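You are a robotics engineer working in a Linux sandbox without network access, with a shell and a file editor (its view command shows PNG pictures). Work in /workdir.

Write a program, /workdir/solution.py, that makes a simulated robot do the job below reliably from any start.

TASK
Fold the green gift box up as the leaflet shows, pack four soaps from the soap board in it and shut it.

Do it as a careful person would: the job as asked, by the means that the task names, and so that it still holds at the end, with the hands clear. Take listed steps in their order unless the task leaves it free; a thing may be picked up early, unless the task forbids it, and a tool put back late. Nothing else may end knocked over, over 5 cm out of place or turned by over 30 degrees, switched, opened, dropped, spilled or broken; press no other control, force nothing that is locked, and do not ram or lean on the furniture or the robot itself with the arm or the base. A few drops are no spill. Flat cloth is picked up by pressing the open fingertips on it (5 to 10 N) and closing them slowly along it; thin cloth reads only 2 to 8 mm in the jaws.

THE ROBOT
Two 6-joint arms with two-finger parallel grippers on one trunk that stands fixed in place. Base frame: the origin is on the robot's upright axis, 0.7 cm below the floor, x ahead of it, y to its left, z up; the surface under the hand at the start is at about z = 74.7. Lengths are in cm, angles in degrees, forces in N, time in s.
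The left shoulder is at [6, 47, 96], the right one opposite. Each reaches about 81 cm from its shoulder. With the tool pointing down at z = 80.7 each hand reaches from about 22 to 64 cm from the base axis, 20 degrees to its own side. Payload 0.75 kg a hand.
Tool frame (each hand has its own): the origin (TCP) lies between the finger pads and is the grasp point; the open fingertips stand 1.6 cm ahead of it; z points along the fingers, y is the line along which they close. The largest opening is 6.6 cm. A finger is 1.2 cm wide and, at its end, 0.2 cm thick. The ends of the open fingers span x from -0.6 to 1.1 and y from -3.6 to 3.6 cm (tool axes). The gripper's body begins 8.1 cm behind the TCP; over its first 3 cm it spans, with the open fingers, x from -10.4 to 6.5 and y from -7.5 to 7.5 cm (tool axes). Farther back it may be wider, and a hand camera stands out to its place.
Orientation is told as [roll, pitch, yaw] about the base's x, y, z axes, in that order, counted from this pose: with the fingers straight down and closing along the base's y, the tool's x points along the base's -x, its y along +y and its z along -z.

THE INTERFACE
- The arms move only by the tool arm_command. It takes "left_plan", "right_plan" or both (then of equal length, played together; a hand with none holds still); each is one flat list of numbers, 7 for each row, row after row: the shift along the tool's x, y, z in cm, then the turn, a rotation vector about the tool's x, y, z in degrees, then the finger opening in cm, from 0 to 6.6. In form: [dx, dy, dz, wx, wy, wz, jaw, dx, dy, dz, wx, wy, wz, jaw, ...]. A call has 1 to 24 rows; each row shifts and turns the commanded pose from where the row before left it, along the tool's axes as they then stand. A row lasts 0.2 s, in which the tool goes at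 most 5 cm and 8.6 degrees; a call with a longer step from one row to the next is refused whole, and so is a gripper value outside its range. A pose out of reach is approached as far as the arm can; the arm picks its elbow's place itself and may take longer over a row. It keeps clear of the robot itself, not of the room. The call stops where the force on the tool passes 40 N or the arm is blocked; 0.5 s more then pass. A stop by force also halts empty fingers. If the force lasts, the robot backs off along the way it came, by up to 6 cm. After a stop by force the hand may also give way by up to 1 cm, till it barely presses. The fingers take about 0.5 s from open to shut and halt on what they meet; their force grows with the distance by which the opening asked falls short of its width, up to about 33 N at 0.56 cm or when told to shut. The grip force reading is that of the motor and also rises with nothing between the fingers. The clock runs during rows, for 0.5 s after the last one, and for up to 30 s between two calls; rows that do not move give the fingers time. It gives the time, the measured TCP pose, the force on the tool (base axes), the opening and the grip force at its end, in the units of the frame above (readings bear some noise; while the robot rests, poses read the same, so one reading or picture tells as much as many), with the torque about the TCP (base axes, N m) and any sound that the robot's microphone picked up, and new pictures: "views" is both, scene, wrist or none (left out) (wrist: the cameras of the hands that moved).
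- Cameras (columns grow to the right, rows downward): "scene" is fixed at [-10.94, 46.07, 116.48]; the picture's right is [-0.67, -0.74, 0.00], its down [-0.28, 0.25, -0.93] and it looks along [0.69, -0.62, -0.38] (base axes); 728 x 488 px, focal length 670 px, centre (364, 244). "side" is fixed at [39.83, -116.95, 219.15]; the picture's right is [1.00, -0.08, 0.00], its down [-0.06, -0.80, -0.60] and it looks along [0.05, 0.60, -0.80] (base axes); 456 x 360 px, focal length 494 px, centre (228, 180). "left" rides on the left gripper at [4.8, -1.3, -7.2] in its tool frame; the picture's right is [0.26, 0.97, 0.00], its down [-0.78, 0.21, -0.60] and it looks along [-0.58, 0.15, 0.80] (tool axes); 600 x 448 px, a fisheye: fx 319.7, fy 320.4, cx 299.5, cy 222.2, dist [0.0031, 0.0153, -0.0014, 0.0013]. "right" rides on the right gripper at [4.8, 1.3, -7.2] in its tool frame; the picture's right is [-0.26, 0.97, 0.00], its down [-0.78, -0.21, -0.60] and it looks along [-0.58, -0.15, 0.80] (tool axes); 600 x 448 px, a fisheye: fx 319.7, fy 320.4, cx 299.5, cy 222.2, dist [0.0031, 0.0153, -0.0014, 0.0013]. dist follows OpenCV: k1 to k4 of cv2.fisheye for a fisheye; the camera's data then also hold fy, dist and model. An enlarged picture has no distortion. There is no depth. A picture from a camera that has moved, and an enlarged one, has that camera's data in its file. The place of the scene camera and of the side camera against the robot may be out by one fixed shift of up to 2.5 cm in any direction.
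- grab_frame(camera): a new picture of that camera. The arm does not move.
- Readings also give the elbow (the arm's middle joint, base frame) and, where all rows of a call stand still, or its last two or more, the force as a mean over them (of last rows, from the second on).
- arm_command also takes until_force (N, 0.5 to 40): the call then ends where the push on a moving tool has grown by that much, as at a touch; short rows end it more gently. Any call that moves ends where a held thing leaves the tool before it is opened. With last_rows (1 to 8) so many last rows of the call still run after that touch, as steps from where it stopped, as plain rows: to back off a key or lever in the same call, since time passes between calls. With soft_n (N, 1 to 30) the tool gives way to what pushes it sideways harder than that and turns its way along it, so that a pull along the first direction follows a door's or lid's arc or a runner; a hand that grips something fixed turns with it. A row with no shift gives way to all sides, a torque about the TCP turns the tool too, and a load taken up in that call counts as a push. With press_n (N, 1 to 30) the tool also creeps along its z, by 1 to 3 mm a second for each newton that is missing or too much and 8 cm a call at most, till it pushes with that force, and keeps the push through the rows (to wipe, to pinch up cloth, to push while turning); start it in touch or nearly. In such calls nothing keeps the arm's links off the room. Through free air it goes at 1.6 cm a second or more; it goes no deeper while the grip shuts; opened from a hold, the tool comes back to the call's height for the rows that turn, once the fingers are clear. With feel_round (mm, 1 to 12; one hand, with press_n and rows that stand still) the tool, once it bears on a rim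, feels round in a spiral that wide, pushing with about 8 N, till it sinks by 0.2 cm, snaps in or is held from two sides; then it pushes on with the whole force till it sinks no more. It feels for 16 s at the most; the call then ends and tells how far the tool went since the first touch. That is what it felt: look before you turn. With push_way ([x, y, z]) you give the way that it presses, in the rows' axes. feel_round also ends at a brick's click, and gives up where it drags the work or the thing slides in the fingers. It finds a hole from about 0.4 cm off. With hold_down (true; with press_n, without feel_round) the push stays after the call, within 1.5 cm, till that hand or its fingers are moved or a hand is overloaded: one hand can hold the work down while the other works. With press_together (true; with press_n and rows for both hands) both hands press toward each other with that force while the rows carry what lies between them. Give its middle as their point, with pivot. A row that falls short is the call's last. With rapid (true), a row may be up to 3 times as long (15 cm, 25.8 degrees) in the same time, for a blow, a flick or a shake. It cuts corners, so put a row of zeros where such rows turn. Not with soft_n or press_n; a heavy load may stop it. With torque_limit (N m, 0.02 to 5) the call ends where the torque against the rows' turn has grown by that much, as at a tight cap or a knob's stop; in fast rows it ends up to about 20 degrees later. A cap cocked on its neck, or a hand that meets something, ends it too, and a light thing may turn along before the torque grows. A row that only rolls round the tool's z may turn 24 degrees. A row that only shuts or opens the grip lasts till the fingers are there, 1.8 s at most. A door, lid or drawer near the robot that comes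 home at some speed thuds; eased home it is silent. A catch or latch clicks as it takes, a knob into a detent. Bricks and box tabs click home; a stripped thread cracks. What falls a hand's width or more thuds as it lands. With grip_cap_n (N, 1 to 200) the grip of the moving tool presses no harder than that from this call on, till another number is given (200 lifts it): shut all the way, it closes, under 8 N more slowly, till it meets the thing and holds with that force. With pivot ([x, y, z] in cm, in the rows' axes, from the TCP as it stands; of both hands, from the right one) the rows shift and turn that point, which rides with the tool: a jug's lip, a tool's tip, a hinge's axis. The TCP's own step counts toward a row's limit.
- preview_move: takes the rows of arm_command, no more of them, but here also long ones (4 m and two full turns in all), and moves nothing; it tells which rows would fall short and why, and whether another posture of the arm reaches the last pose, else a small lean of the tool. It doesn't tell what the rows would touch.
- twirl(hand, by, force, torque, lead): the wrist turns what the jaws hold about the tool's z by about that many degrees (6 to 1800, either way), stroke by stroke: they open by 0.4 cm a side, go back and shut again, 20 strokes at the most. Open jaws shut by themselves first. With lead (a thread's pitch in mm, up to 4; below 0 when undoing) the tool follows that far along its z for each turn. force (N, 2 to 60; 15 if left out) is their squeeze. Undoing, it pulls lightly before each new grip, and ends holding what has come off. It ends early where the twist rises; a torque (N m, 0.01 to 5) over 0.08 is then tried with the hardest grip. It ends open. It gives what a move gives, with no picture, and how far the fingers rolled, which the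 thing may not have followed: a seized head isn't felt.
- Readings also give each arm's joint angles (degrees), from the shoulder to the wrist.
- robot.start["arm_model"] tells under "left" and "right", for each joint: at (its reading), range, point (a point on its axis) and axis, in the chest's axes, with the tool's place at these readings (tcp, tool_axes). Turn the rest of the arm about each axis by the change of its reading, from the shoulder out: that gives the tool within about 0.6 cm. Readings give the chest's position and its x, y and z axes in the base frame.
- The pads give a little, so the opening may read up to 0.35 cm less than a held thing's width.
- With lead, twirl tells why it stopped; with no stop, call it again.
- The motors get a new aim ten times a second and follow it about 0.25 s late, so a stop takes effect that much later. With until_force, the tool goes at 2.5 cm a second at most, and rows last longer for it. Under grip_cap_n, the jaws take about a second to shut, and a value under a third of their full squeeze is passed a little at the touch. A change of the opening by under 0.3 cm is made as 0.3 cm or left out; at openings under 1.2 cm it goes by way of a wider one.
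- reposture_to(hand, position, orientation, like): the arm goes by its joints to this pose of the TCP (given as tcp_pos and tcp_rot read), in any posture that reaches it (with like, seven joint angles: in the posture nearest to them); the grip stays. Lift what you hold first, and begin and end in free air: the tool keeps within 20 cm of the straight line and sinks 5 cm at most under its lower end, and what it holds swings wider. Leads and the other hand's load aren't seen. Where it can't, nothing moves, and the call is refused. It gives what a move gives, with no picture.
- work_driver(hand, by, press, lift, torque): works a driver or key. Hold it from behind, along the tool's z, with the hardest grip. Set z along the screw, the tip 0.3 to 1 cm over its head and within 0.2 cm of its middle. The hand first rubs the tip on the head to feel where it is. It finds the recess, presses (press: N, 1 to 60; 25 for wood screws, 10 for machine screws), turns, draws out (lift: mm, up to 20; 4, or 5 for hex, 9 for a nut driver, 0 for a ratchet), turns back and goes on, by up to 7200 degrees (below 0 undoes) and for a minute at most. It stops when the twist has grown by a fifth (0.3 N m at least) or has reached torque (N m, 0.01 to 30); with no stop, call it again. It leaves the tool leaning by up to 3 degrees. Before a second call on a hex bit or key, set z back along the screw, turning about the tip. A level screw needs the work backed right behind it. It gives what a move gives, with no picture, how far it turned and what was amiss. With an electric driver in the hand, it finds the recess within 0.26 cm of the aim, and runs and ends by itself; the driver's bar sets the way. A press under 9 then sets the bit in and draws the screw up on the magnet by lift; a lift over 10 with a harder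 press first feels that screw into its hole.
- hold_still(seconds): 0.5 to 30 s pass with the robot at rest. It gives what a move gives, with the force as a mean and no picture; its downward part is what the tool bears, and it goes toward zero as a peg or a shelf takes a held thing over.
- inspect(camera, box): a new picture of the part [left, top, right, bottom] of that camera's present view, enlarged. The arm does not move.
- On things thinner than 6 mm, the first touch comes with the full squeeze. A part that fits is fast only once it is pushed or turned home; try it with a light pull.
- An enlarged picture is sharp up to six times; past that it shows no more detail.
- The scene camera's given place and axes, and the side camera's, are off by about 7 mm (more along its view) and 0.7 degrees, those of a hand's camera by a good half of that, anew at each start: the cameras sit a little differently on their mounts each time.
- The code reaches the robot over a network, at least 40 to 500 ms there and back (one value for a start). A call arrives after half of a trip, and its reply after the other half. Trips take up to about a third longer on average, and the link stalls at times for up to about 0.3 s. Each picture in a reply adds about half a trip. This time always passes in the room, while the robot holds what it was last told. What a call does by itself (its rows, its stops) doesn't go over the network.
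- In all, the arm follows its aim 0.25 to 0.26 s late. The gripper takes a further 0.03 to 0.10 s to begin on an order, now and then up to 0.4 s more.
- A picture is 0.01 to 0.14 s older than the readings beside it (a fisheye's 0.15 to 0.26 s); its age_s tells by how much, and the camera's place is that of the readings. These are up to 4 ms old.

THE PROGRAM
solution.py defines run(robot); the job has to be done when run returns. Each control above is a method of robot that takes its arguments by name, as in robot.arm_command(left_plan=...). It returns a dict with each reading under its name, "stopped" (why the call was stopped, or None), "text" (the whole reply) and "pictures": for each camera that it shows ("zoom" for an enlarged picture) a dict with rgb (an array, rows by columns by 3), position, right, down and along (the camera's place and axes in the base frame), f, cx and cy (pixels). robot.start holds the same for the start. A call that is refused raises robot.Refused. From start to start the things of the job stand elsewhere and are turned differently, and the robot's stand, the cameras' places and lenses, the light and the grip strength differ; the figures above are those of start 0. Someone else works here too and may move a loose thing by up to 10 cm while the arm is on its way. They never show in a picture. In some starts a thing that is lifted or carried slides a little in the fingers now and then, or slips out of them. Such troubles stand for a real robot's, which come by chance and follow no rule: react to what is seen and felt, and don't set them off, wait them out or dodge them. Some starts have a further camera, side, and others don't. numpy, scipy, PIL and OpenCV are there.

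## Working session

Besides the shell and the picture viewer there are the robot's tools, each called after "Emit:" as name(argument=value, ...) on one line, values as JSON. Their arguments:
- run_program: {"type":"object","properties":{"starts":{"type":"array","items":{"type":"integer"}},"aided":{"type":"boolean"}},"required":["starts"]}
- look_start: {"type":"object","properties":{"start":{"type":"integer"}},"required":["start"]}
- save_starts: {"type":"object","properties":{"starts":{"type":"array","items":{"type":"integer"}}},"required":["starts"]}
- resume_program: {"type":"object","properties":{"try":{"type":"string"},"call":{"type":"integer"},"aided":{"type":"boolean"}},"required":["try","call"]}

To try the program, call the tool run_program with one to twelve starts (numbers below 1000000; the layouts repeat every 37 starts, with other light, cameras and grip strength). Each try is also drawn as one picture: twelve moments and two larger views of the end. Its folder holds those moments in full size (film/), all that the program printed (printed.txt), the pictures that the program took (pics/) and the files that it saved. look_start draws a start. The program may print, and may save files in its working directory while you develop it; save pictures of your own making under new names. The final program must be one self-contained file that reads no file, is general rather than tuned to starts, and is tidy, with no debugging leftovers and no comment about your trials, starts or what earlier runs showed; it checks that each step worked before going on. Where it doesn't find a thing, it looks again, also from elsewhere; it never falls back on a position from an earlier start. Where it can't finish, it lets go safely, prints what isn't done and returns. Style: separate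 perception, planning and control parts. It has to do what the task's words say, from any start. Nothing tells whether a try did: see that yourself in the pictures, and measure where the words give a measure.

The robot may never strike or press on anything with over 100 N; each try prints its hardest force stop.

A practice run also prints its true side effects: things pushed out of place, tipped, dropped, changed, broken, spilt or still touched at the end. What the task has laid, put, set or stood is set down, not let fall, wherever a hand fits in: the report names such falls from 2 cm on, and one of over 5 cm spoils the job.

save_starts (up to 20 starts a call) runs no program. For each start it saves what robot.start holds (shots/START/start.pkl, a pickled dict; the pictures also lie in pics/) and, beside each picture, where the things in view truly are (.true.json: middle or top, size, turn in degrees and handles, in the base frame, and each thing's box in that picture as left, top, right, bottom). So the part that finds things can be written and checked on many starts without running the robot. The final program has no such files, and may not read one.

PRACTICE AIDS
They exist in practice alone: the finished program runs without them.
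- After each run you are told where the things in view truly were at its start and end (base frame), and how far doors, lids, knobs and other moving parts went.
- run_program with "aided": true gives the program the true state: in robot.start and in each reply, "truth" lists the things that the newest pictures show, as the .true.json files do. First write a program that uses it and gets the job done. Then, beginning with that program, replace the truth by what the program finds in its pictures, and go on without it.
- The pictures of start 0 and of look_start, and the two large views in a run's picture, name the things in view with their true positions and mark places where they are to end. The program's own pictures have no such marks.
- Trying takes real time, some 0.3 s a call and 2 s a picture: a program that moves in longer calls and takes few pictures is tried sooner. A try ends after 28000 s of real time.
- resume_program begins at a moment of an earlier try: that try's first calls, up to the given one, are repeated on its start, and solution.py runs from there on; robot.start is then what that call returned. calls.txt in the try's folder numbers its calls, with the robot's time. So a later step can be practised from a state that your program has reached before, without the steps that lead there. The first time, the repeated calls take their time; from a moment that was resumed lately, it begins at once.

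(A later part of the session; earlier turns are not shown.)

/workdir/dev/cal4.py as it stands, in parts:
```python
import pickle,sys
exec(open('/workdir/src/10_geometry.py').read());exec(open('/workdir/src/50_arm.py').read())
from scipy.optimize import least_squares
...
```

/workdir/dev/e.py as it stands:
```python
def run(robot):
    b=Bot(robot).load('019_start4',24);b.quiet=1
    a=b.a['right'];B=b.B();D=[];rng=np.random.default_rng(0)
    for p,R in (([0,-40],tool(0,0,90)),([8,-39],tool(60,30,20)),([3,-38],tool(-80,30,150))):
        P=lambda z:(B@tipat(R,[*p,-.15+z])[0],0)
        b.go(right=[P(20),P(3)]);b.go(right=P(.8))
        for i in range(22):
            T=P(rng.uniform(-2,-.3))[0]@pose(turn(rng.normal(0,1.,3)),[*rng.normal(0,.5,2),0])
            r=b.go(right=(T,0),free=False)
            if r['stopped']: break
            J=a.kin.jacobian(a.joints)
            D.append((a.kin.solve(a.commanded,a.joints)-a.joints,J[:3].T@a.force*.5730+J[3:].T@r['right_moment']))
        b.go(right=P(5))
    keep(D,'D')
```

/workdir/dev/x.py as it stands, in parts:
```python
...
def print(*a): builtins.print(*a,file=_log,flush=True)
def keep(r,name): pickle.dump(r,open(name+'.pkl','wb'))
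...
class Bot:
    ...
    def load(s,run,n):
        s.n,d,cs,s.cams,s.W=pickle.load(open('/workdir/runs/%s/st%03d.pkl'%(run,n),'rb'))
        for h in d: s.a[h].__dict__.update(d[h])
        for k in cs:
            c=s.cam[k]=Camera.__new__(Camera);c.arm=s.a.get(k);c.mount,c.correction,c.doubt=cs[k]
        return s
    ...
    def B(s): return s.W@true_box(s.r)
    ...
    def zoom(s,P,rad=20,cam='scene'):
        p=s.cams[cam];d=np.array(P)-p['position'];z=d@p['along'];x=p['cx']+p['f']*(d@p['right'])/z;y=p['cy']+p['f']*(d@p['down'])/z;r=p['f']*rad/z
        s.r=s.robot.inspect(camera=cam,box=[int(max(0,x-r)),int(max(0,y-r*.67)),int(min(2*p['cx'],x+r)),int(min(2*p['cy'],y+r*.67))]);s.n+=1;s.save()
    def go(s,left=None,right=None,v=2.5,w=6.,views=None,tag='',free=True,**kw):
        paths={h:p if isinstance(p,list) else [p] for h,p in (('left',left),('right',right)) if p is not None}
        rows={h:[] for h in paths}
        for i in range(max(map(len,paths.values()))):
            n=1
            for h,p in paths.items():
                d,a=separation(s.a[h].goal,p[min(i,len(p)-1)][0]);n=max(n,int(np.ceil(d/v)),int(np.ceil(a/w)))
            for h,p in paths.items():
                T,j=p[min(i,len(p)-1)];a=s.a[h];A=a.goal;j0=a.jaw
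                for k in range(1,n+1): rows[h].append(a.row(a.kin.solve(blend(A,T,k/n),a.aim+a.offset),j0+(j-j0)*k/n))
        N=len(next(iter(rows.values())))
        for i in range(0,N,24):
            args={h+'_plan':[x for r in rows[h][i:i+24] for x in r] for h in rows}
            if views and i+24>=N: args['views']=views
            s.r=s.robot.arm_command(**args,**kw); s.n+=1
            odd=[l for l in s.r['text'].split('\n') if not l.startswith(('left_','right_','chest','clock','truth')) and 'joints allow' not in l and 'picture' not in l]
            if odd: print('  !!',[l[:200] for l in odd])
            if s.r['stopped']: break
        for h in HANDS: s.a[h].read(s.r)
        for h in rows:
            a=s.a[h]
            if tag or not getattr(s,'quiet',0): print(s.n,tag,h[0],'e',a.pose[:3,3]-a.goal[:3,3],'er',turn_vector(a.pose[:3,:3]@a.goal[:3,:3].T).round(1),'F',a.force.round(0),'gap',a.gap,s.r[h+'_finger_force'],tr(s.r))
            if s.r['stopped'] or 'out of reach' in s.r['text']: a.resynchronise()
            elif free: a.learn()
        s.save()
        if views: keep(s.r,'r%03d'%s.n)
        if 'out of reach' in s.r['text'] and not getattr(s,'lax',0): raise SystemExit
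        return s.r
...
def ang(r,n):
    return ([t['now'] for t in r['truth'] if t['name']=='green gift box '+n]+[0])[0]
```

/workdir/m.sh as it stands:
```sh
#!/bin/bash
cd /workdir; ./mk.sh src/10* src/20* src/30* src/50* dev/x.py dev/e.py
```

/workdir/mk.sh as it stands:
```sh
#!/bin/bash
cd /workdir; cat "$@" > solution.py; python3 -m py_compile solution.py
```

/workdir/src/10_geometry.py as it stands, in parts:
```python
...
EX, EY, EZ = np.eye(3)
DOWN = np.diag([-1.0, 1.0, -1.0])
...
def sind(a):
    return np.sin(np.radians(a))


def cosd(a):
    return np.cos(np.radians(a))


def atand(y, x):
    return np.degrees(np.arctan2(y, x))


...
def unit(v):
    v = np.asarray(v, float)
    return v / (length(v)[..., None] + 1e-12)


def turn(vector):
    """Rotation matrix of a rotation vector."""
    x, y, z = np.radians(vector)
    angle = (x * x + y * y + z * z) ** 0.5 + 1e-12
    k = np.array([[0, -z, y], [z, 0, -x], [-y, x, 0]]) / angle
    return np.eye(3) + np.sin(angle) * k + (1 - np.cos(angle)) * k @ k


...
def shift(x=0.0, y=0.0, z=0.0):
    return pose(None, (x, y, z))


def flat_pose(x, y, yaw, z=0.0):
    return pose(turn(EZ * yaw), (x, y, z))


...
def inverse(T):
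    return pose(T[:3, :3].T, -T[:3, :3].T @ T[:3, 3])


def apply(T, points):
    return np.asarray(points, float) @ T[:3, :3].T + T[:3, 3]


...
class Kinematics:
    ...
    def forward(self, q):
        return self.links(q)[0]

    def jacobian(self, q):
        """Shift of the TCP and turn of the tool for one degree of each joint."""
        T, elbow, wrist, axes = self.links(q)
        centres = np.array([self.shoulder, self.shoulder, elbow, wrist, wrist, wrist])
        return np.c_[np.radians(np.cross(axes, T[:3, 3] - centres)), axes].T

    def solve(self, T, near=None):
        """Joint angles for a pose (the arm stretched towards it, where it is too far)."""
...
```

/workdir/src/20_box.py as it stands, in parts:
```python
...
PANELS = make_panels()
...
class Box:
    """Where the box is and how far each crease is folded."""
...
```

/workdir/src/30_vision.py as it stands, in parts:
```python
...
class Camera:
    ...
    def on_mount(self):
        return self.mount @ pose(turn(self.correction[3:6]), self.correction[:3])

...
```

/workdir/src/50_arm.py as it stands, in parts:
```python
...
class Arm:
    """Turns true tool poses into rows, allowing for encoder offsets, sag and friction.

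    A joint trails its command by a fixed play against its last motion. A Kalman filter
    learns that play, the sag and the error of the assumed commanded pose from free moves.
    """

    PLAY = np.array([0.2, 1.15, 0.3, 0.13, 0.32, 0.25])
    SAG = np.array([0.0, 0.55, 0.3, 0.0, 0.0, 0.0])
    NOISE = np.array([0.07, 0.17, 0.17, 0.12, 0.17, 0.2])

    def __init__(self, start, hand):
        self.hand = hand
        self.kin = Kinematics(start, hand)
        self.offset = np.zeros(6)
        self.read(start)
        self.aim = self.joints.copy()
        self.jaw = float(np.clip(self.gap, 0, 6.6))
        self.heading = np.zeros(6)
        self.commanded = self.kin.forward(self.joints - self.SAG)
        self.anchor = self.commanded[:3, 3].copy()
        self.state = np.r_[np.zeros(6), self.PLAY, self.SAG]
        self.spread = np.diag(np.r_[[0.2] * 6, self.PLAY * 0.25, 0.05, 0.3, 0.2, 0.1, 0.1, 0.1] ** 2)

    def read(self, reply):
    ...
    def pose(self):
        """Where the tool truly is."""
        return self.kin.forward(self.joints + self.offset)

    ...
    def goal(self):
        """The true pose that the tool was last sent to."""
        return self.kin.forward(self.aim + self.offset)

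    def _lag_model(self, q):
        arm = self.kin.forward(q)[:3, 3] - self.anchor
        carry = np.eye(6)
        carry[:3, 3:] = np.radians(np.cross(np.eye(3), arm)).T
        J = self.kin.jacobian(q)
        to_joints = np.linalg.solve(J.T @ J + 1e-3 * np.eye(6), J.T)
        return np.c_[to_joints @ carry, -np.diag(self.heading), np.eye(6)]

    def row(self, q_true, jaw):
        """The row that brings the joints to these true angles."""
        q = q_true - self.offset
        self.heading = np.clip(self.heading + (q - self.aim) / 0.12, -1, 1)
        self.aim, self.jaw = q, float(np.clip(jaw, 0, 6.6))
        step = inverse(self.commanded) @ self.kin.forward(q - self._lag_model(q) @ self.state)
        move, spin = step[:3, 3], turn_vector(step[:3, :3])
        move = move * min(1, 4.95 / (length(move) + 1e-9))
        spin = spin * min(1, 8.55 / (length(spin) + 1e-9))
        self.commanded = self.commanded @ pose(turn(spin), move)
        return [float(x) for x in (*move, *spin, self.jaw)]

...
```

View /workdir/pics/m.png

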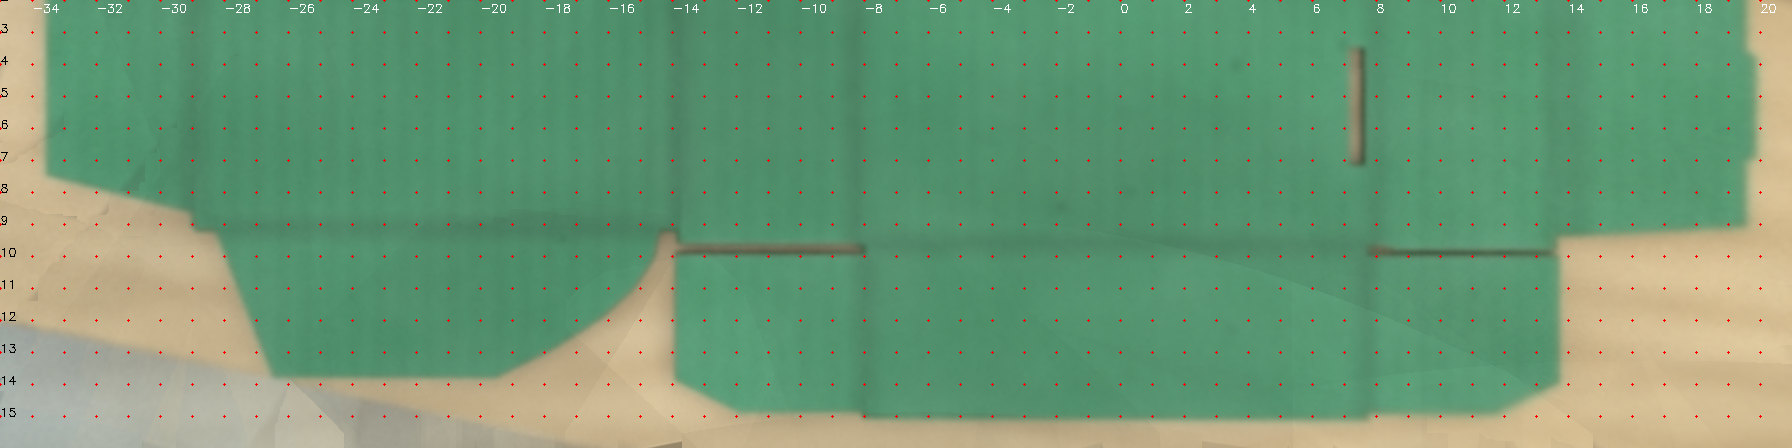

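```bash
cd /workdir && sed -i "s/'clock','truth'))/'clock','truth','stops so far'))/" dev/x.py && sed -i 's/tool(-80,30,150)/tool(-80,30,30)/; s/uniform(-2,-.3)/uniform(-.8,.1)/; s/normal(0,.5,2)/normal(0,.4,2)/; s/\[0,-40\]/[10,-38]/' dev/e.py && ./m.sh
```

```text
(no output)
```

Emit:
resume_program(try="019_start4", call=24, aided=true)

```text
start 4: the program ran to its end; ended at 197 s after 75 calls; force stops 0; side effects: none; picture: runs/021_start4/film.png
truly, at the start (base frame, cm): green gift box middle [42.7, -7.5, 74.9], turned 177.0 degrees; soap middle [38.5, 33.1, 76.6], turned -148.0 degrees; green gift box inside top [42.7, -7.6, 75.1], turned 177.0 degrees; soap middle [47.3, 20.7, 76.6], turned -147.0 degrees; soap middle [42.3, 26.4, 76.6], turned -144.0 degrees; soap middle [33.5, 38.8, 76.6], turned -143.0 degrees; green gift box right front ear middle [30.9, 4.0, 74.9], turned to -0.0 degrees (shut 90.0, open 0.0); green gift box right side middle [30.3, -6.8, 74.9], turned to 0.0 degrees (shut 90.0, open 0.0); green gift box front wall middle [43.3, 3.4, 74.9], turned to -0.0 degrees (shut 90.0, open 0.0); green gift box wall top middle [43.5, 6.5, 74.9], turned to -0.0 degrees (shut 90.0, open 0.0); green gift box inner wall middle [43.7, 9.6, 74.9], turned to -0.0 degrees (shut 90.0, open 0.0); green gift box right back ear middle [29.7, -17.5, 74.9], turned to 0.0 degrees (shut 90.0, open 0.0); green gift box back wall middle [42.0, -18.4, 74.9], turned to -0.0 degrees (shut 90.0, open 0.0); green gift box left front ear middle [55.7, 2.5, 74.9], turned to -0.0 degrees (shut 90.0, open 0.0); green gift box left side middle [55.1, -8.2, 74.9], turned to 0.0 degrees (shut 90.0, open 0.0); soap board middle [40.4, 29.7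, 75.2], turned -145.0 degrees
truly, at the end (base frame, cm): green gift box middle [42.7, -7.5, 74.9], turned 177.0 degrees; soap middle [38.5, 33.1, 76.6], turned -148.0 degrees; green gift box inside top [42.7, -7.6, 75.1], turned 177.0 degrees; soap middle [47.3, 20.7, 76.6], turned -147.0 degrees; soap middle [42.3, 26.4, 76.6], turned -144.0 degrees; soap middle [33.5, 38.8, 76.6], turned -143.0 degrees; green gift box lid flap middle [40.9, -38.7, 74.9], turned to 0.0 degrees (shut 90.0, open 0.0); green gift box lid middle [41.4, -28.8, 74.9], turned to 0.0 degrees (shut 90.0, open 0.0); green gift box left lid wing middle [52.7, -29.8, 74.9], turned to 0.0 degrees (shut 90.0, open 0.0); green gift box right lid wing middle [30.1, -28.5, 74.9], turned to 0.0 degrees (shut 90.0, open 0.0); soap board middle [40.4, 29.7, 75.2], turned -145.0 degrees; green gift box back wall middle [42.0, -18.4, 74.9], turned to -0.0 degrees (shut 90.0, open 0.0); green gift box left back ear middle [54.4, -18.9, 74.9], turned to 0.0 degrees (shut 90.0, open 0.0); green gift box right back ear middle [29.7, -17.5, 74.9], turned to 0.0 degrees (shut 90.0, open 0.0); green gift box inner wall middle [43.7, 9.6, 74.9], turned to -0.0 degrees (shut 90.0, open 0.0); green gift box wall top middle [43.5, 6.5, 74.9], turned to -0.0 degrees (shut 90.0, open 0.0)
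truly, parts that move: green gift box right front ear turns from 90 (shut) to 0 (open) degrees: -0 at the start, -0 to -0 on the way, -0 at the end; green gift box right side turns from 90 (shut) to 0 (open) degrees: 0 at the start, 0 to 0 on the way, 0 at the end; green gift box front wall turns from 90 (shut) to 0 (open) degrees: -0 at the start, -0 to -0 on the way, -0 at the end; green gift box wall top turns from 90 (shut) to 0 (open) degrees: -0 at the start, -0 to -0 on the way, -0 at the end; green gift box inner wall turns from 90 (shut) to 0 (open) degrees: -0 at the start, -0 to -0 on the way, -0 at the end; green gift box right back ear turns from 90 (shut) to 0 (open) degrees: 0 at the start, 0 to 0 on the way, 0 at the end; green gift box back wall turns from 90 (shut) to 0 (open) degrees: -0 at the start, -0 to -0 on the way, -0 at the end; green gift box left front ear turns from 90 (shut) to 0 (open) degrees: -0 at the start, -0 to -0 on the way, -0 at the end
```

```bash
cd /workdir && D=$(ls -d runs/* | tail -1); cat $D/log.txt; python3 - $D <<'EOF'
import pickle,sys,numpy as np,cv2
D=np.array(pickle.load(open(sys.argv[1]+'/D.pkl','rb')));im=np.full((250,1500,3),255,'u1')
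for j in range(6):
    x,y=D[:,0,j],D[:,1,j];print(j,x.min().round(2),x.max().round(2),y.min().round(2),y.max().round(2),np.polyfit(x,y,1).round(3),np.corrcoef(x,y)[0,1].round(3))
    for i,(a,b) in enumerate(zip(x,y)): cv2.circle(im,(int(j*250+10+230*(a-x.min())/np.ptp(x)),int(240-230*(b-y.min())/np.ptp(y))),2,[(255,0,0),(0,150,0),(0,0,255)][i//22],-1)
cv2.imwrite('pics/m.png',im)
EOF
```

```text
0 -0.73 1.01 -2.43 2.03 [-1.811 -0.033] -0.769
1 -2.56 1.5 -8.92 1.68 [-1.13  -2.353] -0.633
2 -1.51 0.79 -4.1 5.98 [-3.81  -1.792] -0.869
3 -1.74 0.47 -2.09 1.15 [-0.658 -0.577] -0.649
4 -2.25 0.84 -1.84 7.54 [-1.421  1.025] -0.434
5 -0.52 1.35 -0.08 0.23 [-0.018  0.027] -0.123
```

View /workdir/pics/m.png

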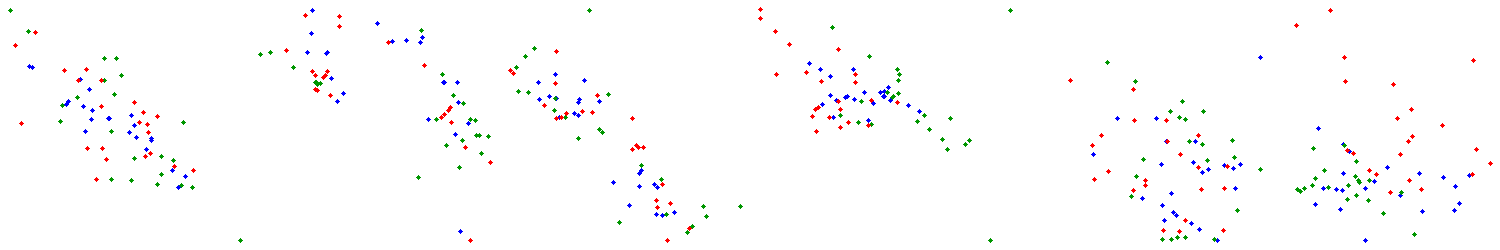

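```bash
cd /workdir && python3 - <<'EOF'
s=open('src/50_arm.py').read()
s=s.replace("""    NOISE = np.array""","""    STIFFNESS = np.array([2.5, 7.0, 4.5, 1.2, 2.0, 0.6])
    NOISE = np.array""")
s=s.replace("""        self.heading = np.zeros(6)
""","""        self.heading, self.strain = np.zeros(6), np.zeros(6)
""")
s=s.replace('''    def row(self, q_true, jaw):
        """The row that brings the joints to these true angles."""
        q = q_true - self.offset
        self.heading = np.clip(self.heading + (q - self.aim) / 0.12, -1, 1)
        self.aim, self.jaw = q, float(np.clip(jaw, 0, 6.6))
        step = inverse(self.commanded) @ self.kin.forward(q - self._lag_model(q) @ self.state)
''','''    def row(self, q_true, jaw, wrench):
        """The row that brings the joints to these true angles, pushing with a wrench (N, N cm)."""
        q = q_true - self.offset
        J = self.kin.jacobian(q)
        strain = (np.degrees(wrench[:3] @ J[:3]) + wrench[3:] @ J[3:]) / 100 / self.STIFFNESS
        self.heading = np.clip(self.heading + (q - self.aim) / 0.12, -1, 1)
        self.heading = np.clip(self.heading + 2 * strain / (0.25 + 0.25 * self.PLAY), -1, 1)
        self.aim, self.jaw = q, float(np.clip(jaw, 0, 6.6))
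        step = inverse(self.commanded) @ self.kin.forward(q + strain - self._lag_model(q) @ self.state)
''').replace("self.heading, self.strain = np.zeros(6), np.zeros(6)","self.heading = np.zeros(6)")
open('src/50_arm.py','w').write(s)
s=open('dev/x.py').read()
s=s.replace("T,j=p[min(i,len(p)-1)];a=s.a[h];A=a.goal;j0=a.jaw","T,j,*f=p[min(i,len(p)-1)];a=s.a[h];A=a.goal;j0=a.jaw;f=f[0] if f else np.zeros(6);f0=getattr(a,'f',np.zeros(6));a.f=f")
s=s.replace("j0+(j-j0)*k/n))","j0+(j-j0)*k/n,f0+(f-f0)*k/n))")
s+='''
def at(R,p,side=0,jaw=0.,F=(0,0,0)):
    lever=R@[.25,side*jaw/2,1.6];return pose(R,np.array(p)-lever),jaw,np.r_[F,np.cross(lever,F)]
NAMES={('side',-1):'right side',('side',1):'left side',('wing',-1):'right lid wing',('wing',1):'left lid wing','flap':'lid flap','inner':'inner wall','top':'wall top','front':'front wall','back':'back wall','lid':'lid'}
for s_ in (-1,1):
    for t_ in (-1,1): NAMES['ear',s_,t_]=('left' if s_>0 else 'right')+(' front' if t_>0 else ' back')+' ear'
def tbox(b): return Box(b.B(),{k:ang(b.r,v) for k,v in NAMES.items()})
def ready(b,h,Rs,p):
    a=b.a[h];return min(Rs,key=lambda R:abs(a.kin.solve(pose(R,p))[5]))
'''
open('dev/x.py','w').write(s)
EOF
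cat > dev/e.py <<'EOF'
def lift(b,name,h0,P,sq,steps,rate=.02):
    a=b.a['right'];B=b.B();p=PANELS[name];w=((p.corners-p.pivot[:2])@p.outward[:2]).max()
    n=B[:3,:3]@p.outward;ax=np.cross(n,EZ);edge=apply(B,p.pivot+p.outward*w+[0,0,.1])
    R0=ready(b,'right',[np.c_[np.cross(s*n,-EZ),s*n,-EZ] for s in (1,-1)],edge);side=-np.sign(R0[:,1]@n)
    tip=edge-n*6.25;t0=-atand(.3-h0,6.2);print('LIFT',name,h0,P,sq)
    def Q(t,j,dz=0,f=0,jc=None):
        T,_,W=at(turn(ax*t)@R0,tip+EZ*dz,side,j,-EZ*f);return T,(jc or j),W
    b.go(right=(shift(0,0,8)@a.goal,6.6));b.go(right=Q(t0,6.6,8));b.go(right=Q(t0,6.6,1.2))
    b.go(right=[Q(t0,6.6),Q(t0,6.6,0,P)],free=False,tag='press')
    b.go(right=[Q(t0,6.2,0,P),Q(t0,6.1,0,P,6.25-sq)],free=False,tag='close')
    for t in steps: b.go(right=Q(t,6.1,0,P,6.25-sq-rate*(t-t0)),free=False,tag='t%d'%t)
    b.go(right=[Q(t,6.6,0,P),Q(t,6.6,0,P),Q(t,6.6,2)],tag='rel')
def run(robot):
    b=Bot(robot).load('019_start4',24);b.quiet=1
    lift(b,('side',-1),.1,20,.7,(0,2,4,7,10,15,20,30),0)
    lift(b,'flap',.1,20,.7,(0,2,4,7,10,15,20,30),0)
    lift(b,('side',1),.1,20,.7,(30,))
    lift(b,('wing',1),.1,20,.7,(30,))
EOF
./m.sh
```

```text
(no output)
```

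Emit:
resume_program(try="019_start4", call=24, aided=true)

```text
start 4: the program ran to its end; ended at 155 s after 31 calls; force stops 0; side effects: none; picture: runs/022_start4/film.png
truly, at the start (base frame, cm): green gift box middle [42.7, -7.5, 74.9], turned 177.0 degrees; soap middle [38.5, 33.1, 76.6], turned -148.0 degrees; green gift box inside top [42.7, -7.6, 75.1], turned 177.0 degrees; soap middle [47.3, 20.7, 76.6], turned -147.0 degrees; soap middle [42.3, 26.4, 76.6], turned -144.0 degrees; soap middle [33.5, 38.8, 76.6], turned -143.0 degrees; green gift box right front ear middle [30.9, 4.0, 74.9], turned to -0.0 degrees (shut 90.0, open 0.0); green gift box right side middle [30.3, -6.8, 74.9], turned to 0.0 degrees (shut 90.0, open 0.0); green gift box front wall middle [43.3, 3.4, 74.9], turned to -0.0 degrees (shut 90.0, open 0.0); green gift box wall top middle [43.5, 6.5, 74.9], turned to -0.0 degrees (shut 90.0, open 0.0); green gift box inner wall middle [43.7, 9.6, 74.9], turned to -0.0 degrees (shut 90.0, open 0.0); green gift box right back ear middle [29.7, -17.5, 74.9], turned to 0.0 degrees (shut 90.0, open 0.0); green gift box back wall middle [42.0, -18.4, 74.9], turned to -0.0 degrees (shut 90.0, open 0.0); green gift box left front ear middle [55.7, 2.5, 74.9], turned to -0.0 degrees (shut 90.0, open 0.0); green gift box left side middle [55.1, -8.2, 74.9], turned to 0.0 degrees (shut 90.0, open 0.0); soap board middle [40.4, 29.7, 75.2], turned -145.0 degrees
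truly, at the end (base frame, cm): green gift box middle [42.7, -7.5, 74.9], turned 177.0 degrees; soap middle [38.5, 33.1, 76.6], turned -148.0 degrees; green gift box inside top [42.7, -7.6, 75.1], turned 177.0 degrees; soap middle [47.3, 20.7, 76.6], turned -147.0 degrees; soap middle [42.3, 26.4, 76.6], turned -144.0 degrees; soap middle [33.5, 38.8, 76.6], turned -143.0 degrees; green gift box left side middle [55.1, -8.2, 74.9], turned to 0.0 degrees (shut 90.0, open 0.0); green gift box left back ear middle [54.4, -19.0, 74.9], turned to 0.0 degrees (shut 90.0, open 0.0); green gift box left front ear middle [55.7, 2.5, 74.9], turned to 0.0 degrees (shut 90.0, open 0.0); green gift box back wall middle [42.0, -18.4, 74.9], turned to -0.0 degrees (shut 90.0, open 0.0); green gift box front wall middle [43.3, 3.4, 74.9], turned to 0.1 degrees (shut 90.0, open 0.0); green gift box wall top middle [43.5, 6.5, 74.9], turned to -0.0 degrees (shut 90.0, open 0.0); gift box leaflet middle [74.7, -6.8, 88.0], turned -85.0 degrees; green gift box inner wall middle [43.7, 9.5, 74.9], turned to -0.0 degrees (shut 90.0, open 0.0); green gift box left lid wing middle [52.7, -29.8, 74.9], turned to 0.1 degrees (shut 90.0, open 0.0); green gift box right side middle [30.3, -6.7, 74.9], turned to 0.1 degrees (shut 90.0, open 0.0)
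truly, parts that move: green gift box right front ear turns from 90 (shut) to 0 (open) degrees: -0 at the start, -0 to 0.2 on the way, 0.2 at the end; green gift box right side turns from 90 (shut) to 0 (open) degrees: 0 at the start, 0 to 12.5 on the way, 0.1 at the end; green gift box front wall turns from 90 (shut) to 0 (open) degrees: -0 at the start, -0 to 0.2 on the way, 0.1 at the end; green gift box wall top turns from 90 (shut) to 0 (open) degrees: -0 at the start, -0 to -0 on the way, -0 at the end; green gift box inner wall turns from 90 (shut) to 0 (open) degrees: -0 at the start, -0 to -0 on the way, -0 at the end; green gift box right back ear turns from 90 (shut) to 0 (open) degrees: 0 at the start, 0 to 0 on the way, 0 at the end; green gift box back wall turns from 90 (shut) to 0 (open) degrees: -0 at the start, -0.1 to -0 on the way, -0 at the end; green gift box left front ear turns from 90 (shut) to 0 (open) degrees: -0 at the start, -0 to -0 on the way, 0 at the end
```

```bash
cd /workdir && cat > l.sh <<'EOF'
#!/bin/bash
cd /workdir; D=$(ls -d runs/* | tail -1); echo $D; sed 's/\[ */[/g; s/  */ /g; s/\b0\././g' $D/log.txt | cut -c1-${1:-200}; tail -5 $D/printed.txt
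EOF
chmod +x l.sh; ./l.sh
```

```text
runs/022_start4
LIFT ('side', -1) .1 20 .7
28 press r e [-.07 -.16 -.01] er [-.2 .2 . ] F [4. 7. 18.] gap 6.6 .0 box[42.7, -7.5, 74.9] -3.0 t0
29 close r e [-.27 -.22 .01] er [-.2 .3 .1] F [2. 5. 17.] gap 5.95 13.0 box[42.6, -7.5, 74.9] -3.0 t0
30 t0 r e [-.34 -.23 . ] er [-.3 -.1 -.1] F [-1. 1. 15.] gap 5.83 8.0 box[42.6, -7.5, 74.9] -3.0 t0 rs=1
31 t2 r e [-.41 -.34 . ] er [-.4 .1 .3] F [-. -1. 18.] gap 5.78 6.4 box[42.6, -7.5, 74.9] -3.0 t0 rs=4
32 t4 r e [-.38 -.32 -.01] er [-.2 .1 .2] F [-3. -2. 16.] gap 5.78 6.1 box[42.6, -7.5, 74.9] -3.0 t0 rs=6
33 t7 r e [-.42 -.33 -. ] er [-.3 -.1 .3] F [-1. -. 15.] gap 5.75 5.7 box[42.6, -7.5, 74.9] -3.0 t0 rs=9
34 t10 r e [-.4 -.35 -.02] er [-.4 -. .4] F [-2. -2. 17.] gap 5.75 6.0 box[42.6, -7.5, 74.9] -3.0 t0 rs=12
35 t15 r e [-.32 -.37 -.07] er [-.3 -.3 .6] F [-2. -2. 17.] gap 5.53 .0 box[42.6, -7.5, 74.9] -3.0 t0
36 t20 r e [-.31 -.36 -.08] er [-.4 -.4 .4] F [-4. -4. 18.] gap 5.5 .0 box[42.6, -7.5, 74.9] -3.0 t0
37 t30 r e [-.28 -.34 -.14] er [-.7 -.5 .2] F [-6. -7. 20.] gap 5.4 .1 box[42.6, -7.5, 74.9] -3.0 t0
38 rel r e [-.46 -.37 -1.35] er [-.9 .6 .1] F [1. 2. -4.] gap 6.6 .0 box[42.7, -7.5, 74.9] -3.0 t0
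LIFT flap .1 20 .7
42 press r e [-.15 -.03 -.08] er [.1 .3 -. ] F [2. -. 15.] gap 6.6 .1 box[42.7, -7.5, 74.9] -3.0 t0
43 close r e [-.19 -.26 -.07] er [-.3 .3 .1] F [4. -5. 21.] gap 6.0 16.3 box[42.7, -7.5, 74.9] -3.0 t0
44 t0 r e [-.2 -.29 -.08] er [. . .1] F [4. -4. 19.] gap 6.0 16.2 box[42.7, -7.5, 74.9] -3.0 t0 lf=2
45 t2 r e [-.28 -.28 -.06] er [-.2 -. -.1] F [2. -4. 18.] gap 5.83 10.5 box[42.7, -7.5, 74.9] -3.0 t0 lf=5
46 t4 r e [-.36 -.27 -.08] er [.2 .2 -.1] F [. -3. 18.] gap 5.83 10.4 box[42.7, -7.5, 74.9] -3.0 t0 lf=7
47 t7 r e [-.38 -.27 -.07] er [.1 .1 -.2] F [1. -4. 15.] gap 5.8 9.6 box[42.7, -7.5, 74.9] -3.0 t0 lf=11
48 t10 r e [-.38 -.25 -.07] er [.2 .2 -.2] F [-1. -4. 16.] gap 5.78 9.0 box[42.7, -7.5, 74.9] -3.0 t0 lf=15
49 t15 r e [-.37 -.24 -.08] er [.4 .1 -.3] F [-. -4. 16.] gap 5.72 7.1 box[42.7, -7.5, 74.9] -3.0 t0 lf=21
50 t20 r e [-.35 -.21 -.1 ] er [.5 . -.3] F [-2. -6. 16.] gap 5.67 5.3 box[42.7, -7.5, 74.9] -3.0 t0 lf=27
51 t30 r e [-.37 -.23 -.15] er [.2 .4 -.3] F [-. -3. 18.] gap 5.4 .2 box[42.7, -7.6, 74.9] -3.0 t0 lf=12
52 rel r e [-.37 -.29 -.25] er [. .6 -.3] F [2. -. -5.] gap 6.6 .0 box[42.7, -7.5, 74.9] -3.0 t0 lf=12
LIFT ('side', 1) .1 20 .7
 !! ['right hand out of reach, approached as far as the arm can: row 3 (row 3: joint 2 at its end (1 is at the shoulder); short by 1.1 cm and .0 degrees)']
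```

```bash
cd /workdir && cat >> dev/x.py <<'EOF'
def drag(b,x,y,yaw,h='right',p=(0,-5)):
    a=b.a[h];B=b.B();G=flat_pose(x,y,yaw,B[2,3]);d=unit(G[:3,3]-B[:3,3])
    Q=lambda B,dz=0,F=(0,0,0):at(B[:3,:3]@DOWN,apply(B,[*p,.1+dz]),0,6.6,F)
    b.go(**{h:[(shift(0,0,6)@a.goal,6.6),Q(B,10),Q(B,1.2)]})
    b.go(**{h:[Q(B),Q(B,0,-10*EZ),Q(B,0,-10*EZ+3*d),Q(G,0,-10*EZ+3*d),Q(G,0,-10*EZ+3*d),Q(G,0,-10*EZ),Q(G,0,-10*EZ),Q(G,8)]},v=1,tag='drag')
EOF
cat > dev/e.py <<'EOF'
def lift(b,name,h0,P,cap,steps,w_=4):
    a=b.a['right'];B=b.B();p=PANELS[name];w=((p.corners-p.pivot[:2])@p.outward[:2]).max()
    n=B[:3,:3]@p.outward;ax=np.cross(n,EZ);edge=apply(B,p.pivot+p.outward*w+[0,0,.1])
    R0=ready(b,'right',[np.c_[np.cross(s*n,-EZ),s*n,-EZ] for s in (1,-1)],edge);side=-np.sign(R0[:,1]@n)
    tip=edge-n*6.25;t0=-atand(.3-h0,6.2);print('LIFT',name,h0,P,cap)
    def Q(t,j,dz=0,f=0,jc=None):
        T,_,W=at(turn(ax*t)@R0,tip+EZ*dz,side,j,-EZ*f);return T,(jc or j),W
    b.go(right=[(shift(0,0,8)@a.goal,6.6),Q(t0,6.6,8)]);b.go(right=Q(t0,6.6,1.2))
    b.go(right=[Q(t0,6.6),Q(t0,6.6,0,P)],free=False)
    b.go(right=[Q(t0,6.2,0,P),Q(t0,6.,0,P,5.4)],free=False,tag='close',grip_cap_n=cap)
    for t in steps: b.go(right=[Q(t,6.,0,P,4.6)],free=False,tag='t%d'%t,w=w_)
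    b.go(right=[Q(t,6.6,0,P),Q(t,6.6,0,P),Q(t,6.6,2)],tag='rel')
def run(robot):
    b=Bot(robot).load('019_start4',24);b.quiet=1
    drag(b,39,-19,0)
    lift(b,('side',-1),.1,22,14,(15,30))
    lift(b,('side',1),.1,22,10,(40,))
    lift(b,'flap',.0,22,14,(40,))
    lift(b,'inner',.1,22,14,(40,))
    lift(b,('wing',1),.2,22,14,(40,))
    lift(b,('wing',-1),.1,15,10,(40,))
EOF
./m.sh
```

```text
(no output)
```

Emit:
resume_program(try="019_start4", call=24, aided=true)

```text
start 4: the program ran to its end; ended at 177 s after 33 calls; force stops 0; side effects: gift box lid is still touched; picture: runs/023_start4/film.png
truly, at the start (base frame, cm): green gift box middle [42.7, -7.5, 74.9], turned 177.0 degrees; soap middle [38.5, 33.1, 76.6], turned -148.0 degrees; green gift box inside top [42.7, -7.6, 75.1], turned 177.0 degrees; soap middle [47.3, 20.7, 76.6], turned -147.0 degrees; soap middle [42.3, 26.4, 76.6], turned -144.0 degrees; soap middle [33.5, 38.8, 76.6], turned -143.0 degrees; green gift box right front ear middle [30.9, 4.0, 74.9], turned to -0.0 degrees (shut 90.0, open 0.0); green gift box right side middle [30.3, -6.8, 74.9], turned to 0.0 degrees (shut 90.0, open 0.0); green gift box front wall middle [43.3, 3.4, 74.9], turned to -0.0 degrees (shut 90.0, open 0.0); green gift box wall top middle [43.5, 6.5, 74.9], turned to -0.0 degrees (shut 90.0, open 0.0); green gift box inner wall middle [43.7, 9.6, 74.9], turned to -0.0 degrees (shut 90.0, open 0.0); green gift box right back ear middle [29.7, -17.5, 74.9], turned to 0.0 degrees (shut 90.0, open 0.0); green gift box back wall middle [42.0, -18.4, 74.9], turned to -0.0 degrees (shut 90.0, open 0.0); green gift box left front ear middle [55.7, 2.5, 74.9], turned to -0.0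 degrees (shut 90.0, open 0.0); green gift box left side middle [55.1, -8.2, 74.9], turned to 0.0 degrees (shut 90.0, open 0.0); soap board middle [40.4, 29.7, 75.2], turned -145.0 degrees
truly, at the end (base frame, cm): green gift box middle [38.4, -17.3, 74.9], turned 178.0 degrees; soap middle [38.5, 33.1, 76.6], turned -148.0 degrees; green gift box inside top [38.4, -17.4, 75.1], turned 178.0 degrees; soap middle [47.3, 20.7, 76.6], turned -147.0 degrees; soap middle [42.3, 26.4, 76.6], turned -144.0 degrees; soap middle [33.5, 38.8, 76.6], turned -143.0 degrees; green gift box left lid wing middle [49.1, -39.2, 75.4], turned to 12.3 degrees (shut 90.0, open 0.0); green gift box lid middle [37.8, -38.6, 74.9], turned to 0.0 degrees (shut 90.0, open 0.0); green gift box left back ear middle [50.4, -28.4, 75.8], turned to 0.0 degrees (shut 90.0, open 0.0); green gift box lid flap middle [37.5, -48.4, 75.7], turned to 18.5 degrees (shut 90.0, open 0.0); green gift box back wall middle [38.1, -28.2, 74.9], turned to -0.0 degrees (shut 90.0, open 0.0); green gift box right lid wing middle [26.5, -38.6, 74.9], turned to 0.2 degrees (shut 90.0, open 0.0); green gift box left side middle [50.7, -17.6, 75.8], turned to 18.8 degrees (shut 90.0, open 0.0); green gift box right back ear middle [25.7, -27.7, 74.9], turned to 0.1 degrees (shut 90.0, open 0.0); soap board middle [40.4, 29.7, 75.2], turned -145.0 degrees; green gift box right side middle [26.0, -16.9, 74.9], turned to 0.5 degrees (shut 90.0, open 0.0)
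truly, parts that move: green gift box right front ear turns from 90 (shut) to 0 (open) degrees: -0 at the start, -0 to -0 on the way, 0 at the end; green gift box right side turns from 90 (shut) to 0 (open) degrees: 0 at the start, 0 to 0.5 on the way, 0.5 at the end; green gift box front wall turns from 90 (shut) to 0 (open) degrees: -0 at the start, -0 to 0.1 on the way, -0 at the end; green gift box wall top turns from 90 (shut) to 0 (open) degrees: -0 at the start, -0.1 to 0.7 on the way, 0.3 at the end; green gift box inner wall turns from 90 (shut) to 0 (open) degrees: -0 at the start, -0 to 10.2 on the way, 8.7 at the end; green gift box right back ear turns from 90 (shut) to 0 (open) degrees: 0 at the start, 0 to 0.1 on the way, 0.1 at the end; green gift box back wall turns from 90 (shut) to 0 (open) degrees: -0 at the start, -0 to 0.1 on the way, -0 at the end; green gift box left front ear turns from 90 (shut) to 0 (open) degrees: -0 at the start, -0 to 0.1 on the way, 0.1 at the end
```

```bash
cd /workdir && ./l.sh
```

```text
runs/023_start4
27 drag r e [-.01 -.1 -.14] er [-.1 .1 .4] F [1. 1. -4.] gap 6.6 .1 box[39.8, -16.8, 74.9] -1.0 t0
LIFT ('side', -1) .1 22 14
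31 close r e [-.42 -.32 .02] er [-.2 .4 -. ] F [1. 3. 18.] gap 5.97 12.6 box[39.7, -16.8, 74.9] -1.0 t0
32 t15 r e [-.14 -.41 -.14] er [.1 .1 .2] F [-1. -2. 16.] gap 4.65 .1 box[39.5, -16.8, 74.9] -1.0 t0
33 t30 r e [-.19 -.42 -.3 ] er [-.3 -.3 .2] F [-2. -2. 16.] gap 4.58 .1 box[39.5, -16.8, 74.9] -1.0 t0
34 rel r e [-.36 -.19 -.48] er [-.7 .4 .2] F [-. -. -4.] gap 6.58 .1 box[39.6, -16.8, 74.9] -1.0 t0
LIFT ('side', 1) .1 22 10
38 close r e [.1 -.13 -.09] er [.1 -.1 .1] F [8. 3. 23.] gap 6.33 8.3 box[39.6, -16.8, 74.9] -1.0 t0
 !! ['stopped in row 11 (right hand): the held thing left the tool; the commanded pose is now the measured one']
39 t40 r e [-.38 -.17 -.3 ] er [-.1 .7 .2] F [-2. -2. 6.] gap 4.78 .0 box[39.3, -16.8, 74.9] -1.0 t0 ls=18
40 rel r e [-.28 -.48 -1.87] er [-. . -.2] F [5. 4. -4.] gap 6.55 .1 box[39.1, -17.0, 74.9] -1.0 t0 ls=18
LIFT flap .0 22 14
44 close r e [-.17 -.37 -.05] er [-.4 .1 .2] F [6. -4. 20.] gap 6.25 11.7 box[39.1, -17.2, 74.9] -1.0 t0 ls=18
45 t40 r e [-.44 -.24 -.41] er [.8 .4 -.8] F [-1. -6. 14.] gap 4.45 .1 box[39.2, -16.5, 74.9] -2.0 t0 lf=18 ls=18
46 rel r e [-.2 -.08 -. ] er [.3 -.1 -.6] F [3. 1. -4.] gap 6.6 .0 box[39.2, -16.3, 74.9] -2.0 t0 lf=18 ls=18
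LIFT inner .1 22 14
50 close r e [. .1 -.06] er [.2 -.4 -.4] F [8. 12. 23.] gap 6.35 12.0 box[39.2, -16.3, 74.9] -2.0 t0 ls=18
51 t40 r e [-.22 -.07 -.25] er [-.6 -.4 .2] F [3. 4. 16.] gap 5.05 .2 box[39.2, -16.7, 74.9] -2.0 t0 iw=10 ls=18
52 rel r e [-.66 -.42 -1.91] er [-.3 . .1] F [6. 6. -4.] gap 6.58 .0 box[38.8, -17.3, 74.9] -1.0 t0 iw=8 ls=18
LIFT ('wing', 1) .2 22 14
56 close r e [.06 -.1 -.06] er [.1 -.4 .1] F [9. . 19.] gap 6.33 11.8 box[38.8, -17.3, 74.9] -1.0 t0 lf=18 ls=18
 !! ["right hand out of reach, approached as far as the arm can: row 8 (row 8: the arm can't take that pose from this posture; short by .3 cm and 2.0 degrees)"]
57 t40 r e [.58 -.08 -.36] er [.4 13.2 -.3] F [10. . 14.] gap 5.65 8.8 box[38.6, -17.3, 74.9] -1.0 t0 lf=18 llw=35 ls=18
```

```bash
cd /workdir
cat > dev/s.py <<'EOF'
def ratchet(b,name,t1=45,along=0,lean=0,last=True):
    a=b.a['right'];box=tbox(b);B=box.frame;p=PANELS[name];w=((p.corners-p.pivot[:2])@p.outward[:2]).max();th=box.folds[name]
    n=B[:3,:3]@p.outward;ax=np.cross(n,EZ);H=apply(B,p.pivot+p.axis*along+[0,0,.1]);first=th<5
    R0=ready(b,'right',[turn(n*lean)@np.c_[np.cross(s*n,-EZ),s*n,-EZ] for s in (1,-1)],H);side=-np.sign(R0[:,1]@n)
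    d=min(6.25-w*cosd(th),1.8);t0=-2.4 if first else -1;P,cap=(22,9) if first else (12,5)
    if first: t1=32
    h=w*sind(th-t0)-d*sind(t0);rel=lambda t:np.degrees(np.arcsin(min(1,(h+d*sind(t))/w)));gap=lambda t:w*cosd(rel(t))+d*cosd(t)
    def Q(t,j,dz=0,f=0,jc=None,d=d):
        T,_,W=at(turn(ax*t)@R0,H-n*d+EZ*(dz+.6*abs(sind(lean))),side,j,-EZ*f);return T,(j if jc is None else jc),W
    j0=min(6.6,gap(t0)+.8)
    b.go(right=[(shift(0,0,max(0,B[2,3]+11-a.goal[2,3]))@a.goal,6.6),Q(t0,j0,9)]);b.go(right=Q(t0,j0,1.2))
    b.go(right=[Q(t0,j0),Q(t0,j0,0,P)],free=False)
    b.go(right=[Q(t0,gap(t0),0,P),Q(t0,gap(t0),0,P,gap(t0)-.8)],free=False,grip_cap_n=cap)
    b.go(right=[Q(t,gap(t),0,P,max(0,gap(t)-1)) for t in np.linspace(t0,t1,8)[1:]],free=False,tag='%s %d rel%d'%(name,th,rel(t1)),w=8)
    done=rel(t1)>48 and last
    if done:
        b.go(right=[Q(t1,gap(t1),.3,0,gap(t1)),Q(t1,2,.5,0,d=1.2),Q(t1,.3,.8,0,0,d=1.1),Q(t1,.3,.8,0,0,d=1.1)],free=False,tag='shut',grip_cap_n=20,v=.4)
        b.go(right=[Q(t,.3,1.3*cosd(t)-.1,0,0,d=1.3*sind(t)+.15) for t in np.linspace(t1,-5,8)],free=False,w=8)
        b.go(right=[(a.goal,3),(a.goal,3),(shift(0,0,7)@a.goal,3)],tag='rest',views='wrist')
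    else:
        b.go(right=[Q(t1,j0,0,P),Q(t1,j0,0,P),Q(t1,j0,1),Q(10,j0,7)],tag='rest',views='wrist')
    return done
def fold(b,name,**k):
    for i in range(6):
        if ratchet(b,name,**k): return
EOF
sed -i 's#dev/x.py dev/e.py#dev/x.py dev/s.py dev/e.py#' m.sh
cat > dev/e.py <<'EOF'
def run(robot):
    b=Bot(robot).load('019_start4',24);b.quiet=1
    c=b.cam['scene'].on_mount()[:3,3];p=np.array([42,-30,98]);d=unit(p-c);yw=atand(d[1],d[0])
    for k,y in enumerate((yw,yw-90)):
        b.go(right=(pose(turn(np.cross(EZ,d)*8)@turn(EZ*y)@DOWN,p),3));b.zoom(p+[0,0,9],22);keep(b.r,'z%d'%k)
    drag(b,39,-19,0)
    fold(b,('side',1));fold(b,('side',-1))
EOF
./m.sh
```

```text
(no output)
```

Emit:
resume_program(try="019_start4", call=24, aided=true)

```text
start 4: the program ran to its end; ended at 193 s after 35 calls; force stops 0; side effects: none; picture: runs/024_start4/film.png
truly, at the start (base frame, cm): green gift box middle [42.7, -7.5, 74.9], turned 177.0 degrees; soap middle [38.5, 33.1, 76.6], turned -148.0 degrees; green gift box inside top [42.7, -7.6, 75.1], turned 177.0 degrees; soap middle [47.3, 20.7, 76.6], turned -147.0 degrees; soap middle [42.3, 26.4, 76.6], turned -144.0 degrees; soap middle [33.5, 38.8, 76.6], turned -143.0 degrees; green gift box right front ear middle [30.9, 4.0, 74.9], turned to -0.0 degrees (shut 90.0, open 0.0); green gift box right side middle [30.3, -6.8, 74.9], turned to 0.0 degrees (shut 90.0, open 0.0); green gift box front wall middle [43.3, 3.4, 74.9], turned to -0.0 degrees (shut 90.0, open 0.0); green gift box wall top middle [43.5, 6.5, 74.9], turned to -0.0 degrees (shut 90.0, open 0.0); green gift box inner wall middle [43.7, 9.6, 74.9], turned to -0.0 degrees (shut 90.0, open 0.0); green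 gift box right back ear middle [29.7, -17.5, 74.9], turned to 0.0 degrees (shut 90.0, open 0.0); green gift box back wall middle [42.0, -18.4, 74.9], turned to -0.0 degrees (shut 90.0, open 0.0); green gift box left front ear middle [55.7, 2.5, 74.9], turned to -0.0 degrees (shut 90.0, open 0.0); green gift box left side middle [55.1, -8.2, 74.9], turned to 0.0 degrees (shut 90.0, open 0.0); soap board middle [40.4, 29.7, 75.2], turned -145.0 degrees
truly, at the end (base frame, cm): green gift box middle [36.6, -17.5, 74.9], turned 180.0 degrees; soap middle [38.5, 33.1, 76.6], turned -148.0 degrees; green gift box inside top [36.6, -17.7, 75.1], turned 180.0 degrees; soap middle [47.3, 20.7, 76.6], turned -147.0 degrees; soap middle [42.3, 26.4, 76.6], turned -144.0 degrees; soap middle [33.5, 38.8, 76.6], turned -143.0 degrees; green gift box right side middle [24.2, -17.5, 74.9], turned to 0.4 degrees (shut 90.0, open 0.0); green gift box right front ear middle [24.3, -6.7, 75.0], turned to 0.3 degrees (shut 90.0, open 0.0); green gift box right back ear middle [24.2, -28.2, 74.9], turned to 0.0 degrees (shut 90.0, open 0.0); green gift box front wall middle [36.7, -6.6, 74.9], turned to 0.2 degrees (shut 90.0, open 0.0); green gift box back wall middle [36.6, -28.5, 74.9], turned to -0.1 degrees (shut 90.0, open 0.0); green gift box wall top middle [36.7, -3.5, 74.9], turned to 0.0 degrees (shut 90.0, open 0.0); green gift box inner wall middle [36.7, -0.5, 74.9], turned to 0.0 degrees (shut 90.0, open 0.0); green gift box right lid wing middle [25.2, -39.2, 74.9], turned to 0.0 degrees (shut 90.0, open 0.0); green gift box left side middle [47.3, -17.6, 77.5], turned to 69.1 degrees (shut 90.0, open 0.0); green gift box lid middle [36.6, -38.9, 74.9], turned to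 0.1 degrees (shut 90.0, open 0.0)
truly, parts that move: green gift box right front ear turns from 90 (shut) to 0 (open) degrees: -0 at the start, -0 to 0.3 on the way, 0.3 at the end; green gift box right side turns from 90 (shut) to 0 (open) degrees: 0 at the start, 0 to 0.4 on the way, 0.4 at the end; green gift box front wall turns from 90 (shut) to 0 (open) degrees: -0 at the start, -0 to 0.3 on the way, 0.2 at the end; green gift box wall top turns from 90 (shut) to 0 (open) degrees: -0 at the start, -0 to -0 on the way, 0 at the end; green gift box inner wall turns from 90 (shut) to 0 (open) degrees: -0 at the start, -0 to -0 on the way, 0 at the end; green gift box right back ear turns from 90 (shut) to 0 (open) degrees: 0 at the start, 0 to 0 on the way, 0 at the end; green gift box back wall turns from 90 (shut) to 0 (open) degrees: -0 at the start, -0.2 to -0 on the way, -0.1 at the end; green gift box left front ear turns from 90 (shut) to 0 (open) degrees: -0 at the start, -0 to -0 on the way, -0 at the end
```

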